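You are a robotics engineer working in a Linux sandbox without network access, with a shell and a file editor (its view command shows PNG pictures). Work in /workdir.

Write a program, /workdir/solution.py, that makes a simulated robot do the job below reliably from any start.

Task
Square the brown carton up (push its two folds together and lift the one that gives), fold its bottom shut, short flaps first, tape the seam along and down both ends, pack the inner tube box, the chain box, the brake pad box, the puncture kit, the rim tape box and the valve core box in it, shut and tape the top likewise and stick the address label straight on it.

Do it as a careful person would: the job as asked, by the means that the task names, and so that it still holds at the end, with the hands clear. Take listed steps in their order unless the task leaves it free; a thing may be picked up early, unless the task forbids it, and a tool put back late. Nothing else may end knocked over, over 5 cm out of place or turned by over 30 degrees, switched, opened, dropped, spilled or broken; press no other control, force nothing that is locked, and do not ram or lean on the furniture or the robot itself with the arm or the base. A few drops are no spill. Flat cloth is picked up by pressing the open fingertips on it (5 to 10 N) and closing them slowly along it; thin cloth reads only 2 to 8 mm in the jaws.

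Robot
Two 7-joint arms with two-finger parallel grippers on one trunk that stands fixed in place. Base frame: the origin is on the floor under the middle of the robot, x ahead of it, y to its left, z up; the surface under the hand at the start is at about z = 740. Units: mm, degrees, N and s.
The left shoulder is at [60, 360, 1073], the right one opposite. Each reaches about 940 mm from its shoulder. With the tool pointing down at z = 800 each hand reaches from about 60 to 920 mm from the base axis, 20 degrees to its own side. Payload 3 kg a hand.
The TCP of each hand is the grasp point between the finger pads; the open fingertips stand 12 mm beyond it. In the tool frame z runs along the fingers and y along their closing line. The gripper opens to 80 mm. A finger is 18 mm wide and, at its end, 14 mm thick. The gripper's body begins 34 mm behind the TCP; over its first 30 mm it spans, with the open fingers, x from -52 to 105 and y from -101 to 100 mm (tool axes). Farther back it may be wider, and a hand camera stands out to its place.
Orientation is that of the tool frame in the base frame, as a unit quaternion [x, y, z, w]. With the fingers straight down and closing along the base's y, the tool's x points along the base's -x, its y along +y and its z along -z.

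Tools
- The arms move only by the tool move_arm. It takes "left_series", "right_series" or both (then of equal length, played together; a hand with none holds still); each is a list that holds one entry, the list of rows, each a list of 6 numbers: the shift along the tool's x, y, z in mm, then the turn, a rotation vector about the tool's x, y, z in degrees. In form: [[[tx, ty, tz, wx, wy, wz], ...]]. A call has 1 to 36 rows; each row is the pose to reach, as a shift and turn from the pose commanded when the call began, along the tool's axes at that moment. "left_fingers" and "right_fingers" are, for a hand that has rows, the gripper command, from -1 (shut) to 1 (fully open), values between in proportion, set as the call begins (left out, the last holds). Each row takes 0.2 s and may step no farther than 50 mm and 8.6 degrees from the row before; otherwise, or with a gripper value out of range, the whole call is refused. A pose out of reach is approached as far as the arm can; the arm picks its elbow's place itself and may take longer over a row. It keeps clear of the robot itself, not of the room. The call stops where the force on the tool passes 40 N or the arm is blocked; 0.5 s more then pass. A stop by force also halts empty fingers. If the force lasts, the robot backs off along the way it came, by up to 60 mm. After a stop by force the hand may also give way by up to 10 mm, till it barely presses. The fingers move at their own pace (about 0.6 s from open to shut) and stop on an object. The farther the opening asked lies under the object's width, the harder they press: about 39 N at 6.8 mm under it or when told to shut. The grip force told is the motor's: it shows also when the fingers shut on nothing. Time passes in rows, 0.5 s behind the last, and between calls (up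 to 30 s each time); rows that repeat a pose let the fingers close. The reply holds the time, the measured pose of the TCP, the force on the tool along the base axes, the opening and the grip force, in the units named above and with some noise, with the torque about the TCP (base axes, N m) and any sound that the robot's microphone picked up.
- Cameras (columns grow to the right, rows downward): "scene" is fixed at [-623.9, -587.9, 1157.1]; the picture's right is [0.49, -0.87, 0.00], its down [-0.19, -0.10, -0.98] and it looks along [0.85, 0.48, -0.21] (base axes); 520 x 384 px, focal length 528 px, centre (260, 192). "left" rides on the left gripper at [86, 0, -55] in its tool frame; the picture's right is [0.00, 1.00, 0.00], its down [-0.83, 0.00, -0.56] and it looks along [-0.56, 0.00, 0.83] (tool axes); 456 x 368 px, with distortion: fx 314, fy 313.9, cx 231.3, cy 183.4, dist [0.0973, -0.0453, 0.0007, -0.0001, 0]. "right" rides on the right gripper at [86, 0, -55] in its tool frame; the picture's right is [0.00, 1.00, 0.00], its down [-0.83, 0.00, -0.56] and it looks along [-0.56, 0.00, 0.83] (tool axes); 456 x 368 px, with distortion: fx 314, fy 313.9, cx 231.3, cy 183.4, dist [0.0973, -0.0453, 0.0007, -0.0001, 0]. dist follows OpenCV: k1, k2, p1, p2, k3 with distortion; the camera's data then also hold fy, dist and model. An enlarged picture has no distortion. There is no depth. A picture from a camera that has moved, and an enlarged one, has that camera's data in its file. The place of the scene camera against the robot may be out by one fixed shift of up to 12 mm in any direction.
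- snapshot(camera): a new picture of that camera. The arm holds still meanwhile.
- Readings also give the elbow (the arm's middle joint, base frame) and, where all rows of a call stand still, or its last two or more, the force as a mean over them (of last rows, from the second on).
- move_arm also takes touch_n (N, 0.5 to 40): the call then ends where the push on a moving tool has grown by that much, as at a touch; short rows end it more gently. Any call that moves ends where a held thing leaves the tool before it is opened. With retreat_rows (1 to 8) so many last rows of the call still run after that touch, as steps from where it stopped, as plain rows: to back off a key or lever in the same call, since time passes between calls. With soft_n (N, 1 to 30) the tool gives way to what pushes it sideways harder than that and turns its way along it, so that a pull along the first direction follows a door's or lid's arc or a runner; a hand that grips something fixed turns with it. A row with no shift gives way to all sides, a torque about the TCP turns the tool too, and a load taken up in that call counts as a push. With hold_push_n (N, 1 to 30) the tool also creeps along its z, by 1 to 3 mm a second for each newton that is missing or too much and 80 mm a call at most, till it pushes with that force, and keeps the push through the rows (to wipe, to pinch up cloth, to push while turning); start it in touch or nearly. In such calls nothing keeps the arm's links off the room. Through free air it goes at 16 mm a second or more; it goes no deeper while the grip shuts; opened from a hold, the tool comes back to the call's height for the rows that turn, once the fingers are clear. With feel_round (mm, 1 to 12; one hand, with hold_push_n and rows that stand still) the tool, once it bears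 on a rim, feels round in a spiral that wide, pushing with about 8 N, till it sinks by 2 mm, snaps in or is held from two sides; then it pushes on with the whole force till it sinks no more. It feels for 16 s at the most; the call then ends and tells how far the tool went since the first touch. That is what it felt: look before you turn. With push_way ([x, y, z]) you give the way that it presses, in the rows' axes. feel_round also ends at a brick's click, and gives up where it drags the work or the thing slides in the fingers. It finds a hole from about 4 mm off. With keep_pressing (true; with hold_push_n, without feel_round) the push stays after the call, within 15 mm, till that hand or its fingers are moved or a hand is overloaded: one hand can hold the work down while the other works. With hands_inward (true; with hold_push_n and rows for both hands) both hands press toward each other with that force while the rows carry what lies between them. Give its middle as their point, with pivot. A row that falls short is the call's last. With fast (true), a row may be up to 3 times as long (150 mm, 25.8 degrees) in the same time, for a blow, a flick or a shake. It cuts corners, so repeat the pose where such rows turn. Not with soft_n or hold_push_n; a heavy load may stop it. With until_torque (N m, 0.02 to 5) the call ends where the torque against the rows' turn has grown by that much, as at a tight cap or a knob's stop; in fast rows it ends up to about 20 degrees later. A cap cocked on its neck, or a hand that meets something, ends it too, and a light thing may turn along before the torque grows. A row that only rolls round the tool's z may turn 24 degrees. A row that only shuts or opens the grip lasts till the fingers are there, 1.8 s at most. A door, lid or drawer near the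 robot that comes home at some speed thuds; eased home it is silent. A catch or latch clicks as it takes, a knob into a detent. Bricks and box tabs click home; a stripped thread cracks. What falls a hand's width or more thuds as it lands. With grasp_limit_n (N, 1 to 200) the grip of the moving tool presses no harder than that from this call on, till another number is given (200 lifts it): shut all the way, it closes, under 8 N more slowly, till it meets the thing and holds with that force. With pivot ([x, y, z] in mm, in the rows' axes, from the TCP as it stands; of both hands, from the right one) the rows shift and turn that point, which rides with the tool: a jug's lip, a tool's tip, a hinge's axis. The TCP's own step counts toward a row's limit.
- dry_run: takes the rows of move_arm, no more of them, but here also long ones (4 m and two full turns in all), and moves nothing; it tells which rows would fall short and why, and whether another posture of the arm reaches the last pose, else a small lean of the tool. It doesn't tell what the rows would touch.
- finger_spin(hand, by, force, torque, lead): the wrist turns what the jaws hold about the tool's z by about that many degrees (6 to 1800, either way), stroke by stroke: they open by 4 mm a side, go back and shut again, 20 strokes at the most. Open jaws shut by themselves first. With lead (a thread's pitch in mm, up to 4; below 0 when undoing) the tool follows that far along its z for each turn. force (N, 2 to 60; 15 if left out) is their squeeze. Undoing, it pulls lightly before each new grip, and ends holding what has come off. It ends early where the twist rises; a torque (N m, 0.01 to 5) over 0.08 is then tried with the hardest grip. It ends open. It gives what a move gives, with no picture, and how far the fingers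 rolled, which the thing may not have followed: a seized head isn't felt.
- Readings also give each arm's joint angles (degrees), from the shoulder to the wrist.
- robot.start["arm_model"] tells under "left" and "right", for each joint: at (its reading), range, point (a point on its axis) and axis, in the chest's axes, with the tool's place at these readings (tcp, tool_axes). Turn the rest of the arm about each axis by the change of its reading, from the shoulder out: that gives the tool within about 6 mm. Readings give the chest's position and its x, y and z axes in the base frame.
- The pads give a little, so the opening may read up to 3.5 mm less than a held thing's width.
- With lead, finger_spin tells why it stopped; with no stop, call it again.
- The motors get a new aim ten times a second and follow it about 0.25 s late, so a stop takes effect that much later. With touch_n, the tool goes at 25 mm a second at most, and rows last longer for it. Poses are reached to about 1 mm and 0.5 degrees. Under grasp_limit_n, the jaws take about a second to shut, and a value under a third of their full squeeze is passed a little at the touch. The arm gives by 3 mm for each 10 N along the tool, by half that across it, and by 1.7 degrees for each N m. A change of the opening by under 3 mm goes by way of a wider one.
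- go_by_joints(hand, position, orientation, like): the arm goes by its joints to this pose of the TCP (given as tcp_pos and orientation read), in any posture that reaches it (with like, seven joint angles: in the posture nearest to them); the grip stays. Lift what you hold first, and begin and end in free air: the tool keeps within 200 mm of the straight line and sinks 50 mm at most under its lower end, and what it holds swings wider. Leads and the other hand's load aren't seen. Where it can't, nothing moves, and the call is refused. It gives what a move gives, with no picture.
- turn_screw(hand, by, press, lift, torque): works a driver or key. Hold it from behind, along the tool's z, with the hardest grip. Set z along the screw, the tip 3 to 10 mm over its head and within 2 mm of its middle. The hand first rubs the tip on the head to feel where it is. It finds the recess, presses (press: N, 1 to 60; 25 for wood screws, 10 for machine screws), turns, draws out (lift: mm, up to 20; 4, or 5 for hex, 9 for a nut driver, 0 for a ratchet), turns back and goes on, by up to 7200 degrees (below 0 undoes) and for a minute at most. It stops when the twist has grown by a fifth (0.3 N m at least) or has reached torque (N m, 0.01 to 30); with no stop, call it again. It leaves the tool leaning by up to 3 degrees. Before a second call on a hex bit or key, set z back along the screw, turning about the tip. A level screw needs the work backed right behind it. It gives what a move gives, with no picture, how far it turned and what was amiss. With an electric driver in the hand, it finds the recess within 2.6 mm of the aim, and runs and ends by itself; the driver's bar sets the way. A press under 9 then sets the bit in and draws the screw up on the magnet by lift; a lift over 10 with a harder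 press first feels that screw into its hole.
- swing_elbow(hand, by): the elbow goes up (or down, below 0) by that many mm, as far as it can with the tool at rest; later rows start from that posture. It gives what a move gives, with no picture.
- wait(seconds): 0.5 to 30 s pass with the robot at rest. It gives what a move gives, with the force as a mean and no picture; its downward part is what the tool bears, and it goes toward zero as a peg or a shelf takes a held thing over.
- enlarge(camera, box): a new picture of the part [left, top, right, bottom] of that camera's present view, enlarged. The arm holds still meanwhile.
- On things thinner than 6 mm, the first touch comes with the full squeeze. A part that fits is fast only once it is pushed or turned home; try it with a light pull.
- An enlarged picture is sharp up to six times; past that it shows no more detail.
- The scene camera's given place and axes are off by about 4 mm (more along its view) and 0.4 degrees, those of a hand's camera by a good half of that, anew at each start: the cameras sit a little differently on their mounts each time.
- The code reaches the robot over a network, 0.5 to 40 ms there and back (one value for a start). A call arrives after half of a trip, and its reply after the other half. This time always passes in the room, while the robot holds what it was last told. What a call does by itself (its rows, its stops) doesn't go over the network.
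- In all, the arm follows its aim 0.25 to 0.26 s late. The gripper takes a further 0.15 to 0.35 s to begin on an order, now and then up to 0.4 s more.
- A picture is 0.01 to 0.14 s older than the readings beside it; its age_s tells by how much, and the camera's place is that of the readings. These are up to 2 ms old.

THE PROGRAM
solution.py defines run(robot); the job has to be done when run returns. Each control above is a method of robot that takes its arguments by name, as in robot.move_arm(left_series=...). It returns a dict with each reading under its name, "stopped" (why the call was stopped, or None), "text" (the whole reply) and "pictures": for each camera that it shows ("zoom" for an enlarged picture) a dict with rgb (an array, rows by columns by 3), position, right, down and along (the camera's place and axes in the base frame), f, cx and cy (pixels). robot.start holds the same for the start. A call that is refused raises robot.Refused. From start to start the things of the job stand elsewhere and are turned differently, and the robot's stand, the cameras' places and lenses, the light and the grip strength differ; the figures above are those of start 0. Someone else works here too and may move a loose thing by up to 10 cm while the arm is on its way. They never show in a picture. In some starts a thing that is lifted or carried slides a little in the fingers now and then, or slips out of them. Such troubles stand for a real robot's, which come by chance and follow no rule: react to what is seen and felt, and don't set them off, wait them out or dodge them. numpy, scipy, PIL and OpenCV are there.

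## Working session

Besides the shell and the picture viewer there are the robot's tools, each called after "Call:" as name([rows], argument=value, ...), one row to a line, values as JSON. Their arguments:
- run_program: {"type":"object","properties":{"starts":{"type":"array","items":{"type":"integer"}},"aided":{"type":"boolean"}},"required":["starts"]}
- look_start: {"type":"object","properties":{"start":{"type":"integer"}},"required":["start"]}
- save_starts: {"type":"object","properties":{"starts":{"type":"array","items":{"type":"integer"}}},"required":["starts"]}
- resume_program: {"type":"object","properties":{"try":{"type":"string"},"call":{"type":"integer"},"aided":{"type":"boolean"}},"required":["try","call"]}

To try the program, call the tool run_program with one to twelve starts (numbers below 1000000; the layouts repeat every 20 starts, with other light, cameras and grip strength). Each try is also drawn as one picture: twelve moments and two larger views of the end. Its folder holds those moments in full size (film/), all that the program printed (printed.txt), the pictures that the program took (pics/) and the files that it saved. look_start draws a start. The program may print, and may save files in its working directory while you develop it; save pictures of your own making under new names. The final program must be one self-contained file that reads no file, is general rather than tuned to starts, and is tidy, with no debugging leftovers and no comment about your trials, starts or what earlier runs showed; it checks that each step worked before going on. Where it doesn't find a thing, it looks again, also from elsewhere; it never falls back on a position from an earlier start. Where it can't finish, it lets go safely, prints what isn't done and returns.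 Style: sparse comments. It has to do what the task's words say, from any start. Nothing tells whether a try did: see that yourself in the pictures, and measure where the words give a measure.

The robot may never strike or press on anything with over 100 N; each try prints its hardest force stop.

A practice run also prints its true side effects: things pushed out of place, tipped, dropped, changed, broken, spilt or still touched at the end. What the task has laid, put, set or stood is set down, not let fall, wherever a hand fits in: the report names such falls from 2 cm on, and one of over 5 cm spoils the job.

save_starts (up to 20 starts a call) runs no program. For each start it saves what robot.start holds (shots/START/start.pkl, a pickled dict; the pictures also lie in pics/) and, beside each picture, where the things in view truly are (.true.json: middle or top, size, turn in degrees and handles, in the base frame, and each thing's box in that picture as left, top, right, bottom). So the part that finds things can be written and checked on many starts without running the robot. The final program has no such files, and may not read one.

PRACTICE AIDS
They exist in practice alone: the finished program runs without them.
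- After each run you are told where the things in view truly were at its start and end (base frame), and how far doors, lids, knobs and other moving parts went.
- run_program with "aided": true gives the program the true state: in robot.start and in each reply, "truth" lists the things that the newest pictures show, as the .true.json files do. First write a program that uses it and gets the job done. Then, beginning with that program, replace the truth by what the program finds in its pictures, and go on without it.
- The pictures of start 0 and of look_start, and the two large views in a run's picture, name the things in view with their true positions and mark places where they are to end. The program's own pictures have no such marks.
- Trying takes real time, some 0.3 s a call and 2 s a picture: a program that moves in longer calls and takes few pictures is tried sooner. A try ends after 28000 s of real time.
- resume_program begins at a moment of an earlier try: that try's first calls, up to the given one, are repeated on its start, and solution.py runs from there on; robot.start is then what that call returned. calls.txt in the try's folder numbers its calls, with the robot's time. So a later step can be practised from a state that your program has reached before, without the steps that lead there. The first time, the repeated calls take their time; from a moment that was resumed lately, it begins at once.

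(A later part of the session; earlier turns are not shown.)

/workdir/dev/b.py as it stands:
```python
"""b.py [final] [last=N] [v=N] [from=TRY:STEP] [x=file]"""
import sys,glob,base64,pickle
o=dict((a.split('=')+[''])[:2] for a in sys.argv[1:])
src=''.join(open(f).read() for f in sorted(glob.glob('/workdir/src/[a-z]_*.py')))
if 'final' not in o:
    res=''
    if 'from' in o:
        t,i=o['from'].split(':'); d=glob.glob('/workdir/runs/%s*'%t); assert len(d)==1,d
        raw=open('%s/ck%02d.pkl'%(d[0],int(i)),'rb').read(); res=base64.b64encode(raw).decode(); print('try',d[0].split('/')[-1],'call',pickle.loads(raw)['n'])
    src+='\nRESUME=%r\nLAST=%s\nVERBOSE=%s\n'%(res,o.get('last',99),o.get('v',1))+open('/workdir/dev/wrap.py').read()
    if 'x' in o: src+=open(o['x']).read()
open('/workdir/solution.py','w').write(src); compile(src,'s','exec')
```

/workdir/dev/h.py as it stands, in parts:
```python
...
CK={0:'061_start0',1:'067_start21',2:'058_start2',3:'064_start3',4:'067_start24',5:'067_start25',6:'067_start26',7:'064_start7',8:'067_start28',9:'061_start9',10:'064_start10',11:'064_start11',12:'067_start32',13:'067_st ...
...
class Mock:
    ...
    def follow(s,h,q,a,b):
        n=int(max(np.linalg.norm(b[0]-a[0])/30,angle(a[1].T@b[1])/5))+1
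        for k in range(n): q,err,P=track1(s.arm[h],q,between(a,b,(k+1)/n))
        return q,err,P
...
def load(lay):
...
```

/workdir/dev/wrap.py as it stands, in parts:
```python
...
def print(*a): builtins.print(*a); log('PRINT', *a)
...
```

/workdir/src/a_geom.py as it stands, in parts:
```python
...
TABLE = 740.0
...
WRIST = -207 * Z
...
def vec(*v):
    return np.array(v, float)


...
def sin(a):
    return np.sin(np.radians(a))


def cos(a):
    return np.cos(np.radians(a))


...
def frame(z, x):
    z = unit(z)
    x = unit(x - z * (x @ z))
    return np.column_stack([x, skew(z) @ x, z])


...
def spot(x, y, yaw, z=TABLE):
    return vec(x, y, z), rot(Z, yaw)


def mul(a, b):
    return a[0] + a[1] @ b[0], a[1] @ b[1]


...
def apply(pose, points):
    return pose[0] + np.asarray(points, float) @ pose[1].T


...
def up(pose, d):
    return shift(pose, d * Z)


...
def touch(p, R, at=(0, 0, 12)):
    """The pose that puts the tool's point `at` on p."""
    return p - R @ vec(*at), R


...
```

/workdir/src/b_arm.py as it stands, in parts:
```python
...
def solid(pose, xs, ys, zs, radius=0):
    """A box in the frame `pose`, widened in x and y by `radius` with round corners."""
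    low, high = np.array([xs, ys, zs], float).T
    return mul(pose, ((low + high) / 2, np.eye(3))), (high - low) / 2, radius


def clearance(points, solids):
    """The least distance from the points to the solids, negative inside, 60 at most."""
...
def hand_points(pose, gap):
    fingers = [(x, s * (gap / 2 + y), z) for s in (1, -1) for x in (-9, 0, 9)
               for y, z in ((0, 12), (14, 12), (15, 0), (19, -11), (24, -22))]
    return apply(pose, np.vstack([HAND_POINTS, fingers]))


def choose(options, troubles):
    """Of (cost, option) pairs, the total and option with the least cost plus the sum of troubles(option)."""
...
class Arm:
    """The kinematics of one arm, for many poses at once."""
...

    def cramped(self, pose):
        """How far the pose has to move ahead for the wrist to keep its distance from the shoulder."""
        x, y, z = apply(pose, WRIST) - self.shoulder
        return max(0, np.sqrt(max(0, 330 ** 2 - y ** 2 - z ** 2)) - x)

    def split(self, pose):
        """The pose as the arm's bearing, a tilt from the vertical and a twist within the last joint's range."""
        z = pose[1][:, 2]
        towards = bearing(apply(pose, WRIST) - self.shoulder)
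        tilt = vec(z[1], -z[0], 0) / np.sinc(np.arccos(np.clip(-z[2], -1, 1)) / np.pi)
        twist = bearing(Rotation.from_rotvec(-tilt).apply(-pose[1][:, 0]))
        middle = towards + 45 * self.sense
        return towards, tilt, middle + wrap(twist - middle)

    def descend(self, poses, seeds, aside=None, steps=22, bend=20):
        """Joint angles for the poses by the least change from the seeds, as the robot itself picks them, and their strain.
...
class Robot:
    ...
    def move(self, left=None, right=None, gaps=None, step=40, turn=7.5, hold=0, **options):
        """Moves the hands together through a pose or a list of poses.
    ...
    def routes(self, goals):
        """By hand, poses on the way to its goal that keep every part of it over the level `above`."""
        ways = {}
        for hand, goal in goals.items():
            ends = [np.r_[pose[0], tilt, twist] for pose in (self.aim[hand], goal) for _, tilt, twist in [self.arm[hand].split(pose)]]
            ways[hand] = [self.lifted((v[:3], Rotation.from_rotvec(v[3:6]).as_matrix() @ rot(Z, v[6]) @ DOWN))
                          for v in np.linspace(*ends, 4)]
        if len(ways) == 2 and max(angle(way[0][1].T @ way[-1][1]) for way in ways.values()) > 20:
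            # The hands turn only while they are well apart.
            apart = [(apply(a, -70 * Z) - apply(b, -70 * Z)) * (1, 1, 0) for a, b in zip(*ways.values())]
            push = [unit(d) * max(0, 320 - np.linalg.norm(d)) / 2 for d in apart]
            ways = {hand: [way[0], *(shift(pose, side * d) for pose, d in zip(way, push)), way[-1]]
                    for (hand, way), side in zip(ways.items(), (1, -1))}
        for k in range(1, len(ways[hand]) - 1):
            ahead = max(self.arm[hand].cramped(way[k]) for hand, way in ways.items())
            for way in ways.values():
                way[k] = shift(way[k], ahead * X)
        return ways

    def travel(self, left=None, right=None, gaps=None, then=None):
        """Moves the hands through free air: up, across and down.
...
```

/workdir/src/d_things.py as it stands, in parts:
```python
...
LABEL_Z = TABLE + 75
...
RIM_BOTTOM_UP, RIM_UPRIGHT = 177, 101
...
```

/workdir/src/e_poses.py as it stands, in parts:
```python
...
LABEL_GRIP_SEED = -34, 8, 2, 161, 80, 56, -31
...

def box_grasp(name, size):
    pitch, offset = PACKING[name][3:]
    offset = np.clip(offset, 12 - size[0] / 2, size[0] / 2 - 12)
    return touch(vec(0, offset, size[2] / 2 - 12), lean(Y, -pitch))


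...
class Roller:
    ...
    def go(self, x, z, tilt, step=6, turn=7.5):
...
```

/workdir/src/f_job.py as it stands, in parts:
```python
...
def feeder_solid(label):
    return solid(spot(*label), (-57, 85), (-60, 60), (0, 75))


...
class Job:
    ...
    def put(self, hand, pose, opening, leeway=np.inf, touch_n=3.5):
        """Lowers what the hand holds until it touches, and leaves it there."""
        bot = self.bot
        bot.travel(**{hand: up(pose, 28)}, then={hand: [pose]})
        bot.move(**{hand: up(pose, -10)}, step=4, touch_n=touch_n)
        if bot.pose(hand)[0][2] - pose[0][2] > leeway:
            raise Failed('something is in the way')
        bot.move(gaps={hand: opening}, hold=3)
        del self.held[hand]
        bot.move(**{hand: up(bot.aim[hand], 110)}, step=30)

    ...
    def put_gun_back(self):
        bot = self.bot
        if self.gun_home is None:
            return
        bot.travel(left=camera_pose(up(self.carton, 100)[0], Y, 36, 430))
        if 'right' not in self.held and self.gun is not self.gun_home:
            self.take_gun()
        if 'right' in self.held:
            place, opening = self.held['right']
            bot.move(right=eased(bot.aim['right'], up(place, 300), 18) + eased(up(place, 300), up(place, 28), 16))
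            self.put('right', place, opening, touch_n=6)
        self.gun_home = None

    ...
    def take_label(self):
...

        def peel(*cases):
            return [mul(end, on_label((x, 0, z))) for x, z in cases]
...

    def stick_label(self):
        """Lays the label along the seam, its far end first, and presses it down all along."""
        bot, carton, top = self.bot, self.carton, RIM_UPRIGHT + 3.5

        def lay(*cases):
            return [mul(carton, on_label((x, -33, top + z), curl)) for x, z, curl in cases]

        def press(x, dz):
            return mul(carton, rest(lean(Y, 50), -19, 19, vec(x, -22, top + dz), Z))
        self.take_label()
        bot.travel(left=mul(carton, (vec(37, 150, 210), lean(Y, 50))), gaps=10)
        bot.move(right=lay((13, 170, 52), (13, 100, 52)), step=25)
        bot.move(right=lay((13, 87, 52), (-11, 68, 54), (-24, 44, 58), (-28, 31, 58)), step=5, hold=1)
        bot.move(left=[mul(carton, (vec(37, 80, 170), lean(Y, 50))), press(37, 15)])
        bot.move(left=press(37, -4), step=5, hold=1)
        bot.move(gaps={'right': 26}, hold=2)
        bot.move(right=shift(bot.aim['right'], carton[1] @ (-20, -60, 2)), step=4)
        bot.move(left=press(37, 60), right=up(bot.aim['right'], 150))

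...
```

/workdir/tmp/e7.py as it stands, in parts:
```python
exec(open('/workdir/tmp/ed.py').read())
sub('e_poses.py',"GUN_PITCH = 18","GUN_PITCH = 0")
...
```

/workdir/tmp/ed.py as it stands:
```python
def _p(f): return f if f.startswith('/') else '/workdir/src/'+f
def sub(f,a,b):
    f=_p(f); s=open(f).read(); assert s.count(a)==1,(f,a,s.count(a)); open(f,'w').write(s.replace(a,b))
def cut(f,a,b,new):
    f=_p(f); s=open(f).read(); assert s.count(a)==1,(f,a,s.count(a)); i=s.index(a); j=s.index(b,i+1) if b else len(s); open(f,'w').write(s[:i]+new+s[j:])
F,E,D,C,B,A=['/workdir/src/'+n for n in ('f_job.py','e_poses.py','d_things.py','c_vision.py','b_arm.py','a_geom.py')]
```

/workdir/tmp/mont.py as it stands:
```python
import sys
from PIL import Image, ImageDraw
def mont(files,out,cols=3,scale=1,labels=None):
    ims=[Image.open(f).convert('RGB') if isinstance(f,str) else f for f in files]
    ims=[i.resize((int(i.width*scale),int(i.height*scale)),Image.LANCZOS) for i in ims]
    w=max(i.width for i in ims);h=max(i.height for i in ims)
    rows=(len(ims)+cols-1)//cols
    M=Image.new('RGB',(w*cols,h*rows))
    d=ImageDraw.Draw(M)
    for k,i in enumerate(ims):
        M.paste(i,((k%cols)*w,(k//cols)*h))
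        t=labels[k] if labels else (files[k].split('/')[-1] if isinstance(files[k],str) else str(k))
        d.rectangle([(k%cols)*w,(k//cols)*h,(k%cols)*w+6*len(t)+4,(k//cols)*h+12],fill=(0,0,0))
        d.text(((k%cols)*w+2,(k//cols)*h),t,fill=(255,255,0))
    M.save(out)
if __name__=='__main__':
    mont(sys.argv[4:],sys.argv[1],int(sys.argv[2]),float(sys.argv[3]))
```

```bash
cd /workdir; cat > tmp/a3.py <<'EOF'
import sys; sys.argv=['h']
exec(open('/workdir/dev/h.py').read().split("if __name__")[0])
ck=pickle.load(open('/workdir/runs/%s/ck01.pkl'%CK[13],'rb')); a=Arm(ck['start'],'right')
def on_label(p, curl=52, phi=45):
    closing, along = vec(sin(curl), 0, cos(curl)), vec(-cos(curl), 0, sin(curl))
    return touch(vec(*p), frame(Y*cos(phi) - along*sin(phi), Y + along))
for label in ((438,-353,-10),(400,-320,-14),(400,-400,-14),(396,-473,10),(643,-465,-6),(520,-460,0)):
  end = mul(spot(*label, LABEL_Z), (-57 * X, np.eye(3)))
  for phi in (45,32):
    way=[mul(end,on_label((x,0,z),52,phi)) for x,z in ((45,90),(-8,23),(14,3),(29,31),(60,113),(60,220))]
    asides=vec(0,-60,60,-120,120,-200,200)
    q0=a.descend([way[0]],[LABEL_GRIP_SEED])[0]
    q,s=a.descend([way[0]]*7,[q0[0]]*7,asides)
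    print(label,phi,'seed',a.follow(q0,way),'asides',a.follow(q,way))
    if phi==45 and label[0]==438: print(np.round(q)); print(np.round(a.descend([way[1]]*7,q)[0]))
EOF
python3 tmp/a3.py
```

```text
(438, -353, -10) 45 seed [32.] asides [ 31.7  30.7  32.7  28.4  34.7  22.5 120.7]
[[-15. -14.   0. 168.  97.  49. -17.]
 [ 23. -17. -39. 167.  94.  39. -18.]
 [-53. -17.  38. 168. 100.  58. -15.]
 [ 43. -25. -59. 167.  90.  29. -18.]
 [-72. -26.  59. 169. 103.  68. -13.]
 [ 55. -40. -72. 168.  82.  13. -16.]
 [-84. -40.  72. 169. 109.  83.  -9.]]
[[-16.  -3.  -2. 172. 106.  52. -35.]
 [ 25.  -4. -44. 172. 105.  50. -36.]
 [-57.  -4.  39. 172. 107.  55. -34.]
 [ 54.  -9. -74. 171. 104.  44. -37.]
 [-83.  -7.  67. 172. 108.  59. -33.]
 [ 65. -43. -92. 169.  99.  13. -48.]
 [-97. -31.  88. 173. 115.  80. -26.]]
(438, -353, -10) 32 seed [6.6] asides [  6.6   7.    7.    7.9 183.2  15.3   9.6]
(400, -320, -14) 45 seed [849.] asides [ 798.1  709.8  894.6  702.1 1019.   709.7 1260.1]
(400, -320, -14) 32 seed [263.7] asides [264.1 266.2 262.  273.7 273.4 311.8 399. ]
(400, -400, -14) 45 seed [289.3] asides [288.1 279.9 297.  269.3 312.  435.1 387.2]
(400, -400, -14) 32 seed [17.1] asides [ 17.1  16.2  18.3  20.8 338.9  38.8  16.2]
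(396, -473, 10) 45 seed [0.] asides [  0.    0.  173.1   0.   13.    0.    0. ]
(396, -473, 10) 32 seed [0.] asides [0. 0. 0. 5. 0. 0. 0.]
(643, -465, -6) 45 seed [0.] asides [0. 0. 0. 0. 0. 0. 0.]
(643, -465, -6) 32 seed [0.] asides [0. 0. 0. 0. 0. 0. 0.]
(520, -460, 0) 45 seed [0.] asides [0. 0. 0. 0. 0. 0. 0.]
(520, -460, 0) 32 seed [0.] asides [0. 0. 0. 0. 0. 0. 0.]
```

```bash
cd /workdir; cat >> tmp/a3.py <<'EOF'
print()
for phi in (45,40,34,28,22):
    c=(0*Z,np.eye(3)); top=RIM_UPRIGHT+3.5
    print(phi,[round(clearance(hand_points(on_label((x,-33,top+z),curl,phi),g),[solid(c,(-114,114),(-79,79),(0,top))]),1) for x,z,curl,g in ((-24,44,58,0),(-28,31,58,0),(-28,31,58,26),(-48,33,58,26))],
      [round(clearance(hand_points(mul(mul(spot(0,0,0,LABEL_Z),(-57*X,np.eye(3))),on_label((x,0,z),52,phi)),g)[:-30],[feeder_solid((0,0,0)),solid(c,(-999,999),(-999,999),(0,TABLE))]),1) for x,z,g in ((-8,23,44),(-4,3,44),(14,3,44))])
EOF
python3 tmp/a3.py | tail -5; grep -n "label" src/d_things.py | head -20
```

```text
45 [np.float64(7.0), np.float64(0.8), np.float64(0.8), np.float64(10.2)] [np.float64(25.0), np.float64(12.1), np.float64(8.2)]
40 [np.float64(4.3), np.float64(1.5), np.float64(1.5), np.float64(6.7)] [np.float64(19.6), np.float64(7.4), np.float64(5.9)]
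34 [np.float64(4.4), np.float64(2.5), np.float64(2.5), np.float64(4.5)] [np.float64(13.5), np.float64(4.4), np.float64(4.4)]
28 [np.float64(2.0), np.float64(2.2), np.float64(2.2), np.float64(2.3)] [np.float64(8.7), np.float64(2.2), np.float64(0.6)]
22 [np.float64(0.8), np.float64(2.7), np.float64(2.7), np.float64(2.7)] [np.float64(4.1), np.float64(-1.6), np.float64(-3.6)]
156:def find_label(views, near=None, z=LABEL_Z):
```

```bash
cd /workdir; cat > tmp/e1.py <<'EOF'
exec(open('/workdir/tmp/ed.py').read())
cut(E,"def on_label(","def box_grasp",'''def on_label(p, slant, curl=52):
    """The fingers at the label's free end, coming from its right side at a slant, the end bent up by `curl`."""
    closing, along = vec(sin(curl), 0, cos(curl)), vec(-cos(curl), 0, sin(curl))
    return touch(vec(*p), frame(Y * cos(slant) - along * sin(slant), Y + along))


''')
cut(F,"        def peel(*cases):","    def stick_label",'''        def peel(slant, *cases):
            return [mul(end, on_label((x, 0, z), slant)) for x, z in cases]

        def strain(slant):
            way = peel(slant, (45, 90), (-8, 23), (14, 3))
            return bot.arm['right'].follow(bot.arm['right'].descend(way[:1], [LABEL_GRIP_SEED])[0], way)
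        slant = choose([(0, 45), (12, 36)], strain)[1]
        bot.go('right', peel(slant, (45, 90))[0], LABEL_GRIP_SEED)
        bot.move(right=peel(slant, (-8, 23), (-4, 3), (14, 3)), gaps=44, step=15)
        for x, z, gap in ((14, 3, 24), (16, 9, 14), (19, 17, 8), (27, 28, 7), (29, 31, 0)):
            bot.move(right=peel(slant, (x, z)), gaps=gap, hold=2)
        bot.move(right=peel(slant, (28, 43), (40, 73), (60, 113), (60, 220)), step=10)
        return slant

''')
sub(F,"on_label((x, -33, top + z), curl)","on_label((x, -33, top + z), slant, curl)")
sub(F,"        self.take_label()\n","        slant = self.take_label()\n")
sub(F,"bot.travel(**{hand: up(pose, 28)}, then={hand: [pose]})","bot.travel(**{hand: up(pose, 50)}, then={hand: [pose]})")
sub(F,"up(place, 28), 16)","up(place, 50), 16)")
cut(B,"    def cramped(self, pose):","    def split",'''    def leeway(self, pose):
        """The least and the most that the pose may move ahead for the wrist to be at a handy distance from the shoulder."""
        x, y, z = apply(pose, WRIST) - self.shoulder
        return np.sqrt(np.maximum(vec(330, 770) ** 2 - y ** 2 - z ** 2, 0)) - x

''')
sub(B,"""            ahead = max(self.arm[hand].cramped(way[k]) for hand, way in ways.items())
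""","""            least, most = np.array([self.arm[hand].leeway(way[k]) for hand, way in ways.items()]).T
            ahead = max(least.max(), min(0, most.min()))
""")
EOF
python3 tmp/e1.py; python3 dev/h.py 5 8 13 18
```

```text
L5 flat[618  45 -95] edge 296 drag[-42  23  18]:14(9s) 1[526,-46,-14]:5 2[534,-44,96]:0 4[490,88,24]:3 7[490,88,78]:0 7[578,-22,102]:16 17[534,88,18]:9 rows 2444 57s
    1 rlim7 0 square/travel; 1 rq6 -3 square; 6 hh 2 tape/lay_ta; 12 llim4 6 pack/travel; 19 hh 2 tape/lay_ta GO 1r
L8 flat[574 199   0] edge 396 drag[0 0 0]:1(0s) 1[574,99,0]:0 2[566,110,96]:0 4[544,66,18]:3 7[544,66,78]:0 7[500,66,102]:3 17[522,132,18]:7 rows 2350 44s
    2 rlim7 6 stand_/clamp; 6 hh 2 tape/lay_ta; 19 hh 2 tape/lay_ta GO 
L13 flat[529 168  20] edge 302 drag[0 0 0]:3(0s) 1[555,98,-7]:1 2[556,88,96]:0 4[490,110,24]:2 7[490,110,78]:0 7[490,22,90]:7 17[512,132,18]:6 rows 2332 44s
    6 hh 2 tape/lay_ta; 19 hh 2 tape/lay_ta; 20 rlim4 6 stick_/take_l GO 
L18 flat[604 204  11] edge 394 drag[ -4 -11 -12]:6(1s) 1[573,94,-1]:1 2[542,88,72]:0 4[542,66,18]:2 7[542,66,78]:0 7[498,66,102]:8 17[520,132,18]:7 rows 2409 40s
    6 rq4 33 tape/lay_ta; 6 hh 2 tape/lay_ta; 19 rq4 34 tape/lay_ta; 19 hh 2 tape/lay_ta GO 2r
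```

```bash
cd /workdir; python3 dev/b.py; rm -rf tmp/src_070; cp -r src tmp/src_070; cat dev/s.sh dev/l.sh
```

```text
#!/bin/bash
# s.sh RUNPREFIX : troubles of each start
for d in /workdir/runs/$1_start*; do echo "-- $(basename $d): $(grep '^==' $d/log.txt | tail -1)"; grep -E "PRINT|FAILED|DONE|DRY|SOUND|None|TEXT|  G " $d/log.txt | grep -v snap | sed 's/  */ /g' | cut -c1-${2:-230} | head -${3:-24}; done
#!/bin/bash
# l.sh RUN FROM TO : log between steps, short
sed -n "/^== $2 /,/^== ${3:-99} /p" /workdir/runs/$1/log.txt | grep -v "^  choose" | sed 's/  */ /g; s/\[ /[/g; s/np.float64//g' | cut -c1-${4:-190}
```

Call:
run_program(starts=[45,44,52,54,53,48,40,42], aided=true)

```text
start 45: the program ran to its end; ended at 317 s after 176 calls; force stops 0; side effects: none; picture: runs/070_start45/film.png
truly, at the start (base frame, mm): inner tube box middle [412.0, 304.0, 761.0], turned 0.0 degrees; brown carton inside top [623.0, 91.0, 818.0], turned 175.0 degrees; chain box middle [429.0, 431.0, 754.0], turned -27.0 degrees; brake pad box middle [334.0, 416.0, 755.0], turned -89.0 degrees; puncture kit middle [533.0, 292.0, 751.0], turned -79.0 degrees; rim tape box middle [613.0, 366.0, 752.0], turned -67.0 degrees; valve core box middle [750.0, 275.0, 752.0], turned 67.0 degrees; address label middle [434.0, -404.0, 815.0], turned -102.0 degrees; brown carton back top flap middle [463.0, -30.0, 751.0], turned to 0.0 degrees (shut 90.0, open 0.0); brown carton right top flap middle [428.0, -23.0, 744.0], turned to -0.0 degrees (shut 90.0, open 0.0); brown carton back wall middle [470.0, 59.0, 751.0], turned to 178.0 degrees (shut 90.0, open 0.0); red tape gun middle [490.0, -250.0, 769.0], turned 1.0 degrees; brown carton front top flap middle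 [612.0, -42.0, 742.0], turned to 0.0 degrees (shut 90.0, open 0.0); brown carton left top flap middle [647.0, -41.0, 748.0], turned to 0.0 degrees (shut 90.0, open 0.0); brown carton left wall middle [654.0, 43.0, 748.0], turned to 2.0 degrees (shut 90.0, open 0.0); brown carton right bottom flap middle [442.0, 146.0, 744.0], turned to -0.0 degrees (shut 90.0, open 0.0)
truly, at the end (base frame, mm): brown carton middle [462.0, 52.0, 866.0], turned -75.0 degrees; inner tube box middle [412.0, 304.0, 761.0], turned 0.0 degrees; brown carton inside top [536.0, 71.0, 911.0], turned -75.0 degrees; chain box middle [429.0, 431.0, 754.0], turned -27.0 degrees; brake pad box middle [334.0, 416.0, 755.0], turned -89.0 degrees; puncture kit middle [533.0, 292.0, 751.0], turned -79.0 degrees; rim tape box middle [613.0, 366.0, 752.0], turned -67.0 degrees; valve core box middle [750.0, 275.0, 752.0], turned 67.0 degrees; address label middle [434.0, -404.0, 815.0], turned -102.0 degrees; brown carton left bottom flap middle [517.0, 139.0, 913.0], turned to 90.0 degrees (shut 90.0, open 0.0); brown carton right bottom flap middle [557.0, -3.0, 913.0], turned to 90.0 degrees (shut 90.0, open 0.0); brown carton back bottom flap middle [575.0, 75.0, 917.0], turned to 89.9 degrees (shut 90.0, open 0.0); brown carton front bottom flap middle [499.0, 62.0, 917.0], turned to 90.3 degrees (shut 90.0, open 0.0); brown carton left wall middle [509.0, 176.0, 866.0], turned to 87.5 degrees (shut 90.0, open 0.0); brown carton right wall middle [565.0, -40.0, 866.0], turned to 87.5 degrees (shut 90.0, open 0.0); brown carton back wall middle [612.0, 84.0, 866.0], turned to 92.5 degrees (shut 90.0, open 0.0)
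truly, parts that move: brown carton back top flap turns from 90 (shut) to 0 (open) degrees: 0 at the start, 0 to 0.8 on the way, 0.8 at the end; brown carton right top flap turns from 90 (shut) to 0 (open) degrees: -0 at the start, -0 to -0 on the way, 0 at the end; brown carton back wall turns from 90 (shut) to 0 (open) degrees: 178 at the start, 45 to 178 on the way, 92.5 at the end; brown carton front top flap turns from 90 (shut) to 0 (open) degrees: 0 at the start, 0 to 1.3 on the way, 1.3 at the end; brown carton left top flap turns from 90 (shut) to 0 (open) degrees: 0 at the start, 0 to 0 on the way, 0 at the end; brown carton left wall turns from 90 (shut) to 0 (open) degrees: 2 at the start, 2 to 135 on the way, 87.5 at the end; brown carton right bottom flap turns from 90 (shut) to 0 (open) degrees: -0 at the start, -0 to 161.8 on the way, 90 at the end; brown carton back bottom flap turns from 90 (shut) to 0 (open) degrees: 0 at the start, 0 to 90.2 on the way, 89.9 at the end

start 44: the program ran to its end; ended at 313 s after 184 calls; force stops 0; side effects: none; picture: runs/070_start44/film.png
truly, at the start (base frame, mm): brown carton middle [404.0, 204.0, 742.0], turned -82.0 degrees; inner tube box middle [377.0, 395.0, 761.0], turned 9.0 degrees; brown carton inside top [360.0, 198.0, 818.0], turned -82.0 degrees; chain box middle [406.0, 530.0, 754.0], turned -107.0 degrees; brake pad box middle [512.0, 382.0, 755.0], turned 7.0 degrees; puncture kit middle [612.0, 189.0, 751.0], turned 119.0 degrees; rim tape box middle [594.0, 298.0, 752.0], turned -118.0 degrees; valve core box middle [692.0, 466.0, 752.0], turned -10.0 degrees; address label middle [488.0, -325.0, 815.0], turned -84.0 degrees; brown carton back top flap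 middle [512.0, 67.0, 751.0], turned to 0.0 degrees (shut 90.0, open 0.0); brown carton back wall middle [424.0, 55.0, 751.0], turned to 178.0 degrees (shut 90.0, open 0.0); red tape gun middle [483.0, -126.0, 769.0], turned 5.0 degrees; brown carton back bottom flap middle [336.0, 44.0, 751.0], turned to 0.0 degrees (shut 90.0, open 0.0); brown carton left wall middle [400.0, 239.0, 748.0], turned to 2.0 degrees (shut 90.0, open 0.0); brown carton front top flap middle [492.0, 216.0, 742.0], turned to 0.0 degrees (shut 90.0, open 0.0); brown carton left top flap middle [484.0, 250.0, 748.0], turned to 0.0 degrees (shut 90.0, open 0.0)
truly, at the end (base frame, mm): brown carton middle [390.0, 104.0, 866.0], turned -100.0 degrees; inner tube box middle [377.0, 395.0, 761.0], turned 9.0 degrees; brown carton inside top [465.0, 91.0, 911.0], turned -100.0 degrees; chain box middle [406.0, 530.0, 754.0], turned -107.0 degrees; brake pad box middle [512.0, 382.0, 755.0], turned 7.0 degrees; puncture kit middle [612.0, 189.0, 751.0], turned 119.0 degrees; rim tape box middle [594.0, 298.0, 752.0], turned -118.0 degrees; valve core box middle [692.0, 466.0, 752.0], turned -10.0 degrees; address label middle [488.0, -325.0, 815.0], turned -84.0 degrees; brown carton right bottom flap middle [454.0, 15.0, 913.0], turned to 90.0 degrees (shut 90.0, open 0.0); brown carton left bottom flap middle [476.0, 161.0, 913.0], turned to 90.0 degrees (shut 90.0, open 0.0); brown carton back bottom flap middle [503.0, 79.0, 917.0], turned to 90.0 degrees (shut 90.0, open 0.0); brown carton front bottom flap middle [427.0, 97.0, 917.0], turned to 90.3 degrees (shut 90.0, open 0.0); brown carton right wall middle [446.0, -22.0, 866.0], turned to 87.8 degrees (shut 90.0, open 0.0); brown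 carton left wall middle [484.0, 198.0, 866.0], turned to 87.8 degrees (shut 90.0, open 0.0); brown carton back wall middle [540.0, 72.0, 866.0], turned to 92.2 degrees (shut 90.0, open 0.0)
truly, parts that move: brown carton back top flap turns from 90 (shut) to 0 (open) degrees: 0 at the start, 0 to 1.2 on the way, 1 at the end; brown carton back wall turns from 90 (shut) to 0 (open) degrees: 178 at the start, 45.8 to 178 on the way, 92.2 at the end; brown carton back bottom flap turns from 90 (shut) to 0 (open) degrees: 0 at the start, 0 to 90.2 on the way, 90 at the end; brown carton left wall turns from 90 (shut) to 0 (open) degrees: 2 at the start, 2 to 134.2 on the way, 87.8 at the end; brown carton front top flap turns from 90 (shut) to 0 (open) degrees: 0 at the start, 0 to 1.6 on the way, 1.5 at the end; brown carton left top flap turns from 90 (shut) to 0 (open) degrees: 0 at the start, 0 to 0 on the way, 0 at the end; brown carton left bottom flap turns from 90 (shut) to 0 (open) degrees: 0 at the start, 0 to 163.9 on the way, 90 at the end; brown carton front bottom flap turns from 90 (shut) to 0 (open) degrees: 0 at the start, 0 to 90.3 on the way, 90.3 at the end

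start 52: the program ran to its end; ended at 397 s after 211 calls; force stops 6, the hardest at 47 N; side effects: spares carton back bottom is still touched; spares carton front bottom is still touched; tape gun is still touched; picture: runs/070_start52/film.png
truly, at the start (base frame, mm): inner tube box middle [337.0, 233.0, 761.0], turned -1.0 degrees; brown carton inside top [346.0, 24.0, 818.0], turned -76.0 degrees; chain box middle [337.0, 345.0, 754.0], turned 37.0 degrees; brake pad box middle [599.0, 81.0, 755.0], turned -121.0 degrees; puncture kit middle [481.0, 350.0, 751.0], turned -135.0 degrees; rim tape box middle [460.0, 236.0, 752.0], turned -105.0 degrees; valve core box middle [653.0, 254.0, 752.0], turned 71.0 degrees; address label middle [454.0, -465.0, 815.0], turned -77.0 degrees; sprocket spacer middle [553.0, 455.0, 755.0], turned -90.0 degrees; brown carton back top flap middle [511.0, -90.0, 751.0], turned to 0.0 degrees (shut 90.0, open 0.0); sprocket spacer middle [628.0, 455.0, 755.0], turned -90.0 degrees; twelve-tooth sprocket middle [563.0, 540.0, 756.0], turned -90.0 degrees; leaflet middle [788.0, -58.0, 873.0], turned -91.0 degrees; spacer rest middle [628.0, 498.0, 747.0], turned -90.0 degrees; red tape gun middle [435.0, -288.0, 769.0], turned -1.0 degrees; brown carton right wall middle [433.0, -145.0, 744.0], turned to 2.0 degrees (shut 90.0, open 0.0)
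truly, at the end (base frame, mm): brown carton middle [524.0, 2.0, 866.0], turned -157.0 degrees; inner tube box middle [337.0, 233.0, 761.0], turned -1.0 degrees; brown carton inside top [554.0, -69.0, 911.0], turned -157.0 degrees; chain box middle [337.0, 345.0, 754.0], turned 37.0 degrees; puncture kit middle [481.0, 350.0, 751.0], turned -135.0 degrees; rim tape box middle [460.0, 236.0, 752.0], turned -105.0 degrees; address label middle [454.0, -465.0, 815.0], turned -77.0 degrees; brown carton right bottom flap middle [485.0, -98.0, 915.0], turned to 87.9 degrees (shut 90.0, open 0.0); brown carton front bottom flap middle [537.0, -27.0, 939.0], turned to 55.1 degrees (shut 90.0, open 0.0); brown carton back bottom flap middle [570.0, -111.0, 938.0], turned to 56.3 degrees (shut 90.0, open 0.0); red tape gun middle [477.0, -177.0, 1182.0], turned 159.0 degrees; brown carton right wall middle [450.0, -112.0, 866.0], turned to 89.2 degrees (shut 90.0, open 0.0); brown carton back wall middle [582.0, -140.0, 866.0], turned to 90.8 degrees (shut 90.0, open 0.0); brown carton right top flap middle [450.0, -112.0, 782.0], turned to 0.0 degrees (shut 90.0, open 0.0); brown carton back top flap middle [582.0, -140.0, 778.0], turned to 0.3 degrees (shut 90.0, open 0.0); leaflet middle [788.0, -58.0, 873.0], turned -91.0 degrees
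truly, parts that move: brown carton back top flap turns from 90 (shut) to 0 (open) degrees: 0 at the start, 0 to 1.4 on the way, 0.3 at the end; brown carton right wall turns from 90 (shut) to 0 (open) degrees: 2 at the start, 2 to 135 on the way, 89.2 at the end; brown carton right bottom flap turns from 90 (shut) to 0 (open) degrees: -0 at the start, -0 to 159.1 on the way, 87.9 at the end; brown carton back bottom flap turns from 90 (shut) to 0 (open) degrees: 0 at the start, 0 to 89.3 on the way, 56.3 at the end; brown carton back wall turns from 90 (shut) to 0 (open) degrees: 178 at the start, 45 to 178 on the way, 90.8 at the end; brown carton right top flap turns from 90 (shut) to 0 (open) degrees: -0 at the start, -0 to -0 on the way, 0 at the end; brown carton front top flap turns from 90 (shut) to 0 (open) degrees: 0 at the start, 0 to 0 on the way, 0 at the end; brown carton left top flap turns from 90 (shut) to 0 (open) degrees: 0 at the start, 0 to 0 on the way, 0 at the end
tape the bottom: stopped in row 9 (right hand): the force on the tool passed its limit at 41 N (the readings are from after the stop); the commanded pose is now the measured one
tape the bottom: stopped in row 7 (left hand): the force on the tool passed its limit at 46 N (the readings are from after the stop); the commanded pose is now the measured one
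tape the bottom: stopped in row 9 (right hand): the force on the tool passed its limit at 46 N (the readings are from after the stop); the commanded pose is now the measured one
tape the bottom: stopped in row 10 (right hand): the force on the tool passed its limit at 40 N (the readings are from after the stop) (hand on the other arm); the commanded pose is now the measured one
tape the bottom: stopped in row 11 (left hand): the force on the tool passed its limit at 40 N (the readings are from after the stop); the commanded pose is now the measured one

start 54: the program ran to its end; ended at 194 s after 105 calls; force stops 1, the hardest at 58 N; side effects: none; picture: runs/070_start54/film.png
truly, at the start (base frame, mm): brown carton middle [424.0, -19.0, 742.0], turned -77.0 degrees; inner tube box middle [407.0, 175.0, 761.0], turned -11.0 degrees; brown carton inside top [381.0, -29.0, 818.0], turned -77.0 degrees; chain box middle [387.0, 321.0, 754.0], turned 130.0 degrees; brake pad box middle [624.0, 62.0, 755.0], turned 67.0 degrees; puncture kit middle [565.0, 217.0, 751.0], turned -171.0 degrees; rim tape box middle [662.0, 173.0, 752.0], turned 118.0 degrees; valve core box middle [661.0, 323.0, 752.0], turned -150.0 degrees; address label middle [473.0, -501.0, 815.0], turned -103.0 degrees; brown carton back top flap middle [544.0, -145.0, 751.0], turned to 0.0 degrees (shut 90.0, open 0.0); red tape gun middle [518.0, -327.0, 769.0], turned 10.0 degrees; brown carton back wall middle [458.0, -165.0, 751.0], turned to 178.0 degrees (shut 90.0, open 0.0); brown carton right wall middle [465.0, -199.0, 744.0], turned to 2.0 degrees (shut 90.0, open 0.0); sprocket spacer middle [603.0, 405.0, 755.0], turned -90.0 degrees; brown carton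 front top flap middle [511.0, 1.0, 742.0], turned to 0.0 degrees (shut 90.0, open 0.0); brown carton right bottom flap middle [383.0, -218.0, 744.0], turned to -0.0 degrees (shut 90.0, open 0.0)
truly, at the end (base frame, mm): brown carton middle [405.0, 36.0, 742.0], turned -66.0 degrees; inner tube box middle [398.0, 198.0, 761.0], turned 7.0 degrees; brown carton inside top [364.0, 18.0, 818.0], turned -66.0 degrees; chain box middle [387.0, 321.0, 754.0], turned 130.0 degrees; brake pad box middle [624.0, 62.0, 755.0], turned 67.0 degrees; puncture kit middle [566.0, 234.0, 751.0], turned -165.0 degrees; rim tape box middle [662.0, 173.0, 752.0], turned 118.0 degrees; valve core box middle [661.0, 323.0, 752.0], turned -150.0 degrees; address label middle [473.0, -501.0, 815.0], turned -103.0 degrees; brown carton back wall middle [458.0, -81.0, 822.0], turned to 149.2 degrees (shut 90.0, open 0.0); brown carton back top flap middle [539.0, -44.0, 822.0], turned to 0.2 degrees (shut 90.0, open 0.0); brown carton left top flap middle [463.0, 113.0, 783.0], turned to 1.0 degrees (shut 90.0, open 0.0); brown carton left wall middle [385.0, 78.0, 784.0], turned to 30.8 degrees (shut 90.0, open 0.0); brown carton back bottom flap middle [377.0, -118.0, 822.0], turned to 0.2 degrees (shut 90.0, open 0.0); brown carton right wall middle [477.0, -124.0, 781.0], turned to 30.8 degrees (shut 90.0, open 0.0); red tape gun middle [517.0, -330.0, 769.0], turned 10.0 degrees
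truly, parts that move: brown carton back top flap turns from 90 (shut) to 0 (open) degrees: 0 at the start, 0 to 0.2 on the way, 0.2 at the end; brown carton back wall turns from 90 (shut) to 0 (open) degrees: 178 at the start, 47.4 to 178 on the way, 149.2 at the end; brown carton right wall turns from 90 (shut) to 0 (open) degrees: 2 at the start, 2 to 132.6 on the way, 30.8 at the end; brown carton front top flap turns from 90 (shut) to 0 (open) degrees: 0 at the start, 0 to 0 on the way, -0 at the end; brown carton right bottom flap turns from 90 (shut) to 0 (open) degrees: -0 at the start, -0 to 0.7 on the way, 0.6 at the end; brown carton back bottom flap turns from 90 (shut) to 0 (open) degrees: 0 at the start, 0 to 0.2 on the way, 0.2 at the end; brown carton left top flap turns from 90 (shut) to 0 (open) degrees: 0 at the start, 0 to 1 on the way, 1 at the end; brown carton left wall turns from 90 (shut) to 0 (open) degrees: 2 at the start, 2 to 132.6 on the way, 30.8 at the end
stand it bottom up: stopped in row 4 (right hand): the force on the tool passed its limit at 58 N (the readings are from after the stop); the commanded pose is now the measured one
stand it bottom up: the carton is not to be seen
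stand it bottom up: the carton is not to be seen
stand it bottom up: the carton is not to be seen
stand it bottom up: the carton is not to be seen

start 53: the program ran to its end; ended at 852 s after 565 calls; force stops 0; side effects: none; picture: runs/070_start53/film.png
truly, at the start (base frame, mm): brown carton middle [525.0, 167.0, 742.0], turned -70.0 degrees; inner tube box middle [465.0, 456.0, 761.0], turned 90.0 degrees; brown carton inside top [483.0, 152.0, 818.0], turned -70.0 degrees; chain box middle [368.0, 450.0, 754.0], turned 26.0 degrees; brake pad box middle [662.0, 454.0, 755.0], turned 1.0 degrees; puncture kit middle [693.0, 346.0, 751.0], turned -44.0 degrees; rim tape box middle [501.0, 345.0, 752.0], turned -154.0 degrees; valve core box middle [562.0, 467.0, 752.0], turned 43.0 degrees; address label middle [435.0, -353.0, 815.0], turned -100.0 degrees; sprocket spacer middle [603.0, 555.0, 755.0], turned -90.0 degrees; twelve-tooth sprocket middle [613.0, 640.0, 756.0], turned -90.0 degrees; brown carton back bottom flap middle [494.0, -4.0, 751.0], turned to 0.0 degrees (shut 90.0, open 0.0); brown carton front bottom flap middle [442.0, 137.0, 742.0], turned to 0.0 degrees (shut 90.0, open 0.0); brown carton left bottom flap middle [433.0, 171.0, 748.0], turned to 0.0 degrees (shut 90.0, open 0.0); sprocket spacer middle [678.0, 555.0, 755.0], turned -90.0 degrees; brown carton right bottom flap middle [509.0, -36.0, 744.0], turned to -0.0 degrees (shut 90.0, open 0.0)
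truly, at the end (base frame, mm): brown carton middle [468.0, 181.0, 866.0], turned -154.0 degrees; inner tube box middle [465.0, 456.0, 761.0], turned 90.0 degrees; brown carton inside top [502.0, 112.0, 911.0], turned -154.0 degrees; chain box middle [368.0, 450.0, 754.0], turned 26.0 degrees; brake pad box middle [662.0, 454.0, 755.0], turned 1.0 degrees; puncture kit middle [693.0, 346.0, 751.0], turned -44.0 degrees; rim tape box middle [501.0, 345.0, 752.0], turned -154.0 degrees; valve core box middle [562.0, 467.0, 752.0], turned 43.0 degrees; address label middle [435.0, -353.0, 815.0], turned -100.0 degrees; brown carton front bottom flap middle [485.0, 146.0, 917.0], turned to 90.2 degrees (shut 90.0, open 0.0); brown carton back bottom flap middle [517.0, 76.0, 917.0], turned to 90.0 degrees (shut 90.0, open 0.0); brown carton left bottom flap middle [567.0, 145.0, 913.0], turned to 89.9 degrees (shut 90.0, open 0.0); brown carton right bottom flap middle [435.0, 78.0, 913.0], turned to 89.9 degrees (shut 90.0, open 0.0); brown carton back wall middle [534.0, 42.0, 866.0], turned to 90.9 degrees (shut 90.0, open 0.0); brown carton left wall middle [601.0, 161.0, 866.0], turned to 89.1 degrees (shut 90.0, open 0.0); brown carton right wall middle [401.0, 62.0, 866.0], turned to 89.1 degrees (shut 90.0, open 0.0)
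truly, parts that move: brown carton back bottom flap turns from 90 (shut) to 0 (open) degrees: 0 at the start, 0 to 90.3 on the way, 90 at the end; brown carton front bottom flap turns from 90 (shut) to 0 (open) degrees: 0 at the start, 0 to 90.3 on the way, 90.2 at the end; brown carton left bottom flap turns from 90 (shut) to 0 (open) degrees: 0 at the start, 0 to 165.4 on the way, 89.9 at the end; brown carton right bottom flap turns from 90 (shut) to 0 (open) degrees: -0 at the start, -0 to 164.6 on the way, 89.9 at the end; brown carton left wall turns from 90 (shut) to 0 (open) degrees: 2 at the start, 2 to 134 on the way, 89.1 at the end; brown carton left top flap turns from 90 (shut) to 0 (open) degrees: 0 at the start, 0 to 0.2 on the way, 0.1 at the end; brown carton front top flap turns from 90 (shut) to 0 (open) degrees: 0 at the start, 0 to 1.3 on the way, 0.5 at the end; brown carton back wall turns from 90 (shut) to 0 (open) degrees: 178 at the start, 46 to 178 on the way, 90.9 at the end
tape the bottom: the tape does not run along the seam and down both ends
tape the bottom: the tape does not run along the seam and down both ends
tape the bottom: the tape does not run along the seam and down both ends
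tape the bottom: the tape does not run along the seam and down both ends
tape the bottom: the tape does not run along the seam and down both ends

start 48: the program ran to its end; ended at 285 s after 164 calls; force stops 0; side effects: none; picture: runs/070_start48/film.png
truly, at the start (base frame, mm): brown carton middle [573.0, 200.0, 742.0], turned -90.0 degrees; inner tube box middle [611.0, 465.0, 761.0], turned 97.0 degrees; brown carton inside top [528.0, 200.0, 818.0], turned -90.0 degrees; chain box middle [498.0, 470.0, 754.0], turned 3.0 degrees; brake pad box middle [804.0, 486.0, 755.0], turned -163.0 degrees; puncture kit middle [757.0, 402.0, 751.0], turned -172.0 degrees; rim tape box middle [759.0, 306.0, 752.0], turned 70.0 degrees; valve core box middle [705.0, 512.0, 752.0], turned 98.0 degrees; address label middle [573.0, -310.0, 815.0], turned -90.0 degrees; brown carton back bottom flap middle [484.0, 50.0, 751.0], turned to 0.0 degrees (shut 90.0, open 0.0); brown carton left bottom flap middle [488.0, 235.0, 748.0], turned to 0.0 degrees (shut 90.0, open 0.0); brown carton front bottom flap middle [484.0, 200.0, 742.0], turned to 0.0 degrees (shut 90.0, open 0.0); brown carton back wall middle [573.0, 50.0, 751.0], turned to 178.0 degrees (shut 90.0, open 0.0); brown carton left wall middle [573.0, 235.0, 748.0], turned to 2.0 degrees (shut 90.0, open 0.0); brown carton left top flap middle [658.0, 235.0, 748.0], turned to 0.0 degrees (shut 90.0, open 0.0); brown carton back top flap middle [662.0, 50.0, 751.0], turned to 0.0 degrees (shut 90.0, open 0.0)
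truly, at the end (base frame, mm): brown carton middle [471.0, 82.0, 866.0], turned -101.0 degrees; inner tube box middle [611.0, 465.0, 761.0], turned 97.0 degrees; brown carton inside top [547.0, 68.0, 911.0], turned -101.0 degrees; chain box middle [498.0, 470.0, 754.0], turned 3.0 degrees; brake pad box middle [804.0, 486.0, 755.0], turned -163.0 degrees; puncture kit middle [757.0, 402.0, 751.0], turned -172.0 degrees; rim tape box middle [759.0, 306.0, 752.0], turned 70.0 degrees; valve core box middle [705.0, 512.0, 752.0], turned 98.0 degrees; address label middle [573.0, -310.0, 815.0], turned -90.0 degrees; brown carton left bottom flap middle [559.0, 138.0, 913.0], turned to 90.0 degrees (shut 90.0, open 0.0); brown carton right bottom flap middle [534.0, -7.0, 913.0], turned to 90.0 degrees (shut 90.0, open 0.0); brown carton front bottom flap middle [509.0, 75.0, 917.0], turned to 90.3 degrees (shut 90.0, open 0.0); brown carton back bottom flap middle [584.0, 57.0, 917.0], turned to 90.1 degrees (shut 90.0, open 0.0); brown carton left wall middle [567.0, 176.0, 866.0], turned to 88.5 degrees (shut 90.0, open 0.0); brown carton right wall middle [526.0, -44.0, 866.0], turned to 88.5 degrees (shut 90.0, open 0.0); brown carton back wall middle [622.0, 50.0, 866.0], turned to 91.5 degrees (shut 90.0, open 0.0)
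truly, parts that move: brown carton back bottom flap turns from 90 (shut) to 0 (open) degrees: 0 at the start, 0 to 90.3 on the way, 90.1 at the end; brown carton left bottom flap turns from 90 (shut) to 0 (open) degrees: 0 at the start, 0 to 168.2 on the way, 90 at the end; brown carton front bottom flap turns from 90 (shut) to 0 (open) degrees: 0 at the start, 0 to 90.3 on the way, 90.3 at the end; brown carton back wall turns from 90 (shut) to 0 (open) degrees: 178 at the start, 45.9 to 178 on the way, 91.5 at the end; brown carton left wall turns from 90 (shut) to 0 (open) degrees: 2 at the start, 2 to 134.1 on the way, 88.5 at the end; brown carton left top flap turns from 90 (shut) to 0 (open) degrees: 0 at the start, 0 to 0 on the way, 0 at the end; brown carton back top flap turns from 90 (shut) to 0 (open) degrees: 0 at the start, 0 to 1.6 on the way, 0.9 at the end; brown carton front top flap turns from 90 (shut) to 0 (open) degrees: 0 at the start, 0 to 1.3 on the way, 1.3 at the end

start 40: the program ran to its end; ended at 320 s after 187 calls; force stops 0; side effects: none; picture: runs/070_start40/film.png
truly, at the start (base frame, mm): brown carton middle [389.0, 148.0, 742.0], turned -82.0 degrees; inner tube box middle [421.0, 313.0, 761.0], turned 8.0 degrees; brown carton inside top [345.0, 141.0, 818.0], turned -82.0 degrees; chain box middle [358.0, 434.0, 754.0], turned 53.0 degrees; brake pad box middle [566.0, 286.0, 755.0], turned 120.0 degrees; puncture kit middle [524.0, 440.0, 751.0], turned -152.0 degrees; rim tape box middle [671.0, 272.0, 752.0], turned 128.0 degrees; valve core box middle [679.0, 371.0, 752.0], turned 153.0 degrees; address label middle [441.0, -360.0, 815.0], turned -85.0 degrees; sprocket spacer middle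 [603.0, 555.0, 755.0], turned -90.0 degrees; brown carton back top flap middle [499.0, 12.0, 751.0], turned to 0.0 degrees (shut 90.0, open 0.0); twelve-tooth sprocket middle [613.0, 640.0, 756.0], turned -90.0 degrees; brown carton back wall middle [411.0, -1.0, 751.0], turned to 178.0 degrees (shut 90.0, open 0.0); sprocket spacer middle [678.0, 555.0, 755.0], turned -90.0 degrees; red tape gun middle [495.0, -195.0, 769.0], turned -3.0 degrees; spacer rest middle [678.0, 598.0, 747.0], turned -90.0 degrees
truly, at the end (base frame, mm): brown carton middle [390.0, 126.0, 866.0], turned -102.0 degrees; inner tube box middle [421.0, 313.0, 761.0], turned 8.0 degrees; brown carton inside top [465.0, 111.0, 911.0], turned -102.0 degrees; chain box middle [358.0, 434.0, 754.0], turned 53.0 degrees; brake pad box middle [566.0, 286.0, 755.0], turned 120.0 degrees; puncture kit middle [524.0, 440.0, 751.0], turned -152.0 degrees; rim tape box middle [671.0, 272.0, 752.0], turned 128.0 degrees; valve core box middle [679.0, 371.0, 752.0], turned 153.0 degrees; address label middle [441.0, -360.0, 815.0], turned -85.0 degrees; brown carton right bottom flap middle [451.0, 38.0, 913.0], turned to 90.0 degrees (shut 90.0, open 0.0); brown carton left bottom flap middle [480.0, 182.0, 913.0], turned to 90.0 degrees (shut 90.0, open 0.0); brown carton back bottom flap middle [503.0, 102.0, 917.0], turned to 90.0 degrees (shut 90.0, open 0.0); brown carton front bottom flap middle [427.0, 118.0, 917.0], turned to 90.3 degrees (shut 90.0, open 0.0); brown carton right wall middle [443.0, 1.0, 866.0], turned to 89.6 degrees (shut 90.0, open 0.0); brown carton left wall middle [488.0, 220.0, 866.0], turned to 89.6 degrees (shut 90.0, open 0.0); brown carton back wall middle [540.0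, 94.0, 866.0], turned to 90.4 degrees (shut 90.0, open 0.0)
truly, parts that move: brown carton back top flap turns from 90 (shut) to 0 (open) degrees: 0 at the start, 0 to 0.5 on the way, 0.5 at the end; brown carton back wall turns from 90 (shut) to 0 (open) degrees: 178 at the start, 45.8 to 178 on the way, 90.4 at the end; brown carton left wall turns from 90 (shut) to 0 (open) degrees: 2 at the start, 2 to 134.2 on the way, 89.6 at the end; brown carton left top flap turns from 90 (shut) to 0 (open) degrees: 0 at the start, 0 to 0 on the way, 0 at the end; brown carton left bottom flap turns from 90 (shut) to 0 (open) degrees: 0 at the start, 0 to 163.3 on the way, 90 at the end; brown carton front top flap turns from 90 (shut) to 0 (open) degrees: 0 at the start, 0 to 1.2 on the way, 1.2 at the end; brown carton right top flap turns from 90 (shut) to 0 (open) degrees: -0 at the start, -0 to -0 on the way, -0 at the end; brown carton right wall turns from 90 (shut) to 0 (open) degrees: 2 at the start, 2 to 90 on the way, 89.6 at the end

start 42: the program ran to its end; ended at 276 s after 164 calls; force stops 0; side effects: none; picture: runs/070_start42/film.png
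truly, at the start (base frame, mm): brown carton middle [423.0, 100.0, 742.0], turned -90.0 degrees; inner tube box middle [420.0, 412.0, 761.0], turned 117.0 degrees; brown carton inside top [378.0, 100.0, 818.0], turned -90.0 degrees; chain box middle [314.0, 415.0, 754.0], turned 84.0 degrees; brake pad box middle [600.0, 31.0, 755.0], turned -131.0 degrees; puncture kit middle [638.0, 167.0, 751.0], turned -103.0 degrees; rim tape box middle [671.0, 353.0, 752.0], turned 76.0 degrees; valve core box middle [512.0, 381.0, 752.0], turned -127.0 degrees; address label middle [423.0, -410.0, 815.0], turned -90.0 degrees; brown carton back wall middle [423.0, -50.0, 751.0], turned to 178.0 degrees (shut 90.0, open 0.0); brown carton back bottom flap middle [334.0, -50.0, 751.0], turned to 0.0 degrees (shut 90.0, open 0.0); sprocket spacer middle [553.0, 505.0, 755.0], turned -90.0 degrees; brown carton back top flap middle [512.0, -50.0, 751.0], turned to 0.0 degrees (shut 90.0, open 0.0); red tape gun middle [452.0, -255.0, 769.0], turned 0.0 degrees; brown carton front bottom flap middle [334.0, 100.0, 742.0], turned to 0.0 degrees (shut 90.0, open 0.0); twelve-tooth sprocket middle [563.0, 590.0, 756.0], turned -90.0 degrees
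truly, at the end (base frame, mm): brown carton middle [391.0, 125.0, 866.0], turned -102.0 degrees; inner tube box middle [420.0, 412.0, 761.0], turned 117.0 degrees; brown carton inside top [467.0, 109.0, 911.0], turned -102.0 degrees; chain box middle [314.0, 415.0, 754.0], turned 84.0 degrees; brake pad box middle [600.0, 31.0, 755.0], turned -131.0 degrees; puncture kit middle [638.0, 167.0, 751.0], turned -103.0 degrees; rim tape box middle [671.0, 353.0, 752.0], turned 76.0 degrees; valve core box middle [512.0, 381.0, 752.0], turned -127.0 degrees; address label middle [423.0, -410.0, 815.0], turned -90.0 degrees; brown carton right bottom flap middle [452.0, 37.0, 913.0], turned to 90.0 degrees (shut 90.0, open 0.0); brown carton left bottom flap middle [482.0, 181.0, 913.0], turned to 90.0 degrees (shut 90.0, open 0.0); brown carton back bottom flap middle [504.0, 101.0, 917.0], turned to 90.1 degrees (shut 90.0, open 0.0); brown carton front bottom flap middle [429.0, 117.0, 917.0], turned to 90.3 degrees (shut 90.0, open 0.0); brown carton right wall middle [444.0, 0.0, 866.0], turned to 89.7 degrees (shut 90.0, open 0.0); brown carton left wall middle [490.0, 219.0, 866.0], turned to 89.7 degrees (shut 90.0, open 0.0); brown carton back wall middle [542.0, 93.0, 866.0], turned to 90.3 degrees (shut 90.0, open 0.0)
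truly, parts that move: brown carton back wall turns from 90 (shut) to 0 (open) degrees: 178 at the start, 45 to 178 on the way, 90.3 at the end; brown carton back bottom flap turns from 90 (shut) to 0 (open) degrees: 0 at the start, 0 to 90.3 on the way, 90.1 at the end; brown carton back top flap turns from 90 (shut) to 0 (open) degrees: 0 at the start, 0 to 0.6 on the way, 0.4 at the end; brown carton front bottom flap turns from 90 (shut) to 0 (open) degrees: 0 at the start, 0 to 90.3 on the way, 90.3 at the end; brown carton left wall turns from 90 (shut) to 0 (open) degrees: 2 at the start, 2 to 135 on the way, 89.7 at the end; brown carton left bottom flap turns from 90 (shut) to 0 (open) degrees: 0 at the start, 0 to 162.7 on the way, 90 at the end; brown carton right wall turns from 90 (shut) to 0 (open) degrees: 2 at the start, 2 to 90.6 on the way, 89.7 at the end; brown carton left top flap turns from 90 (shut) to 0 (open) degrees: 0 at the start, 0 to 0 on the way, 0 at the end
```

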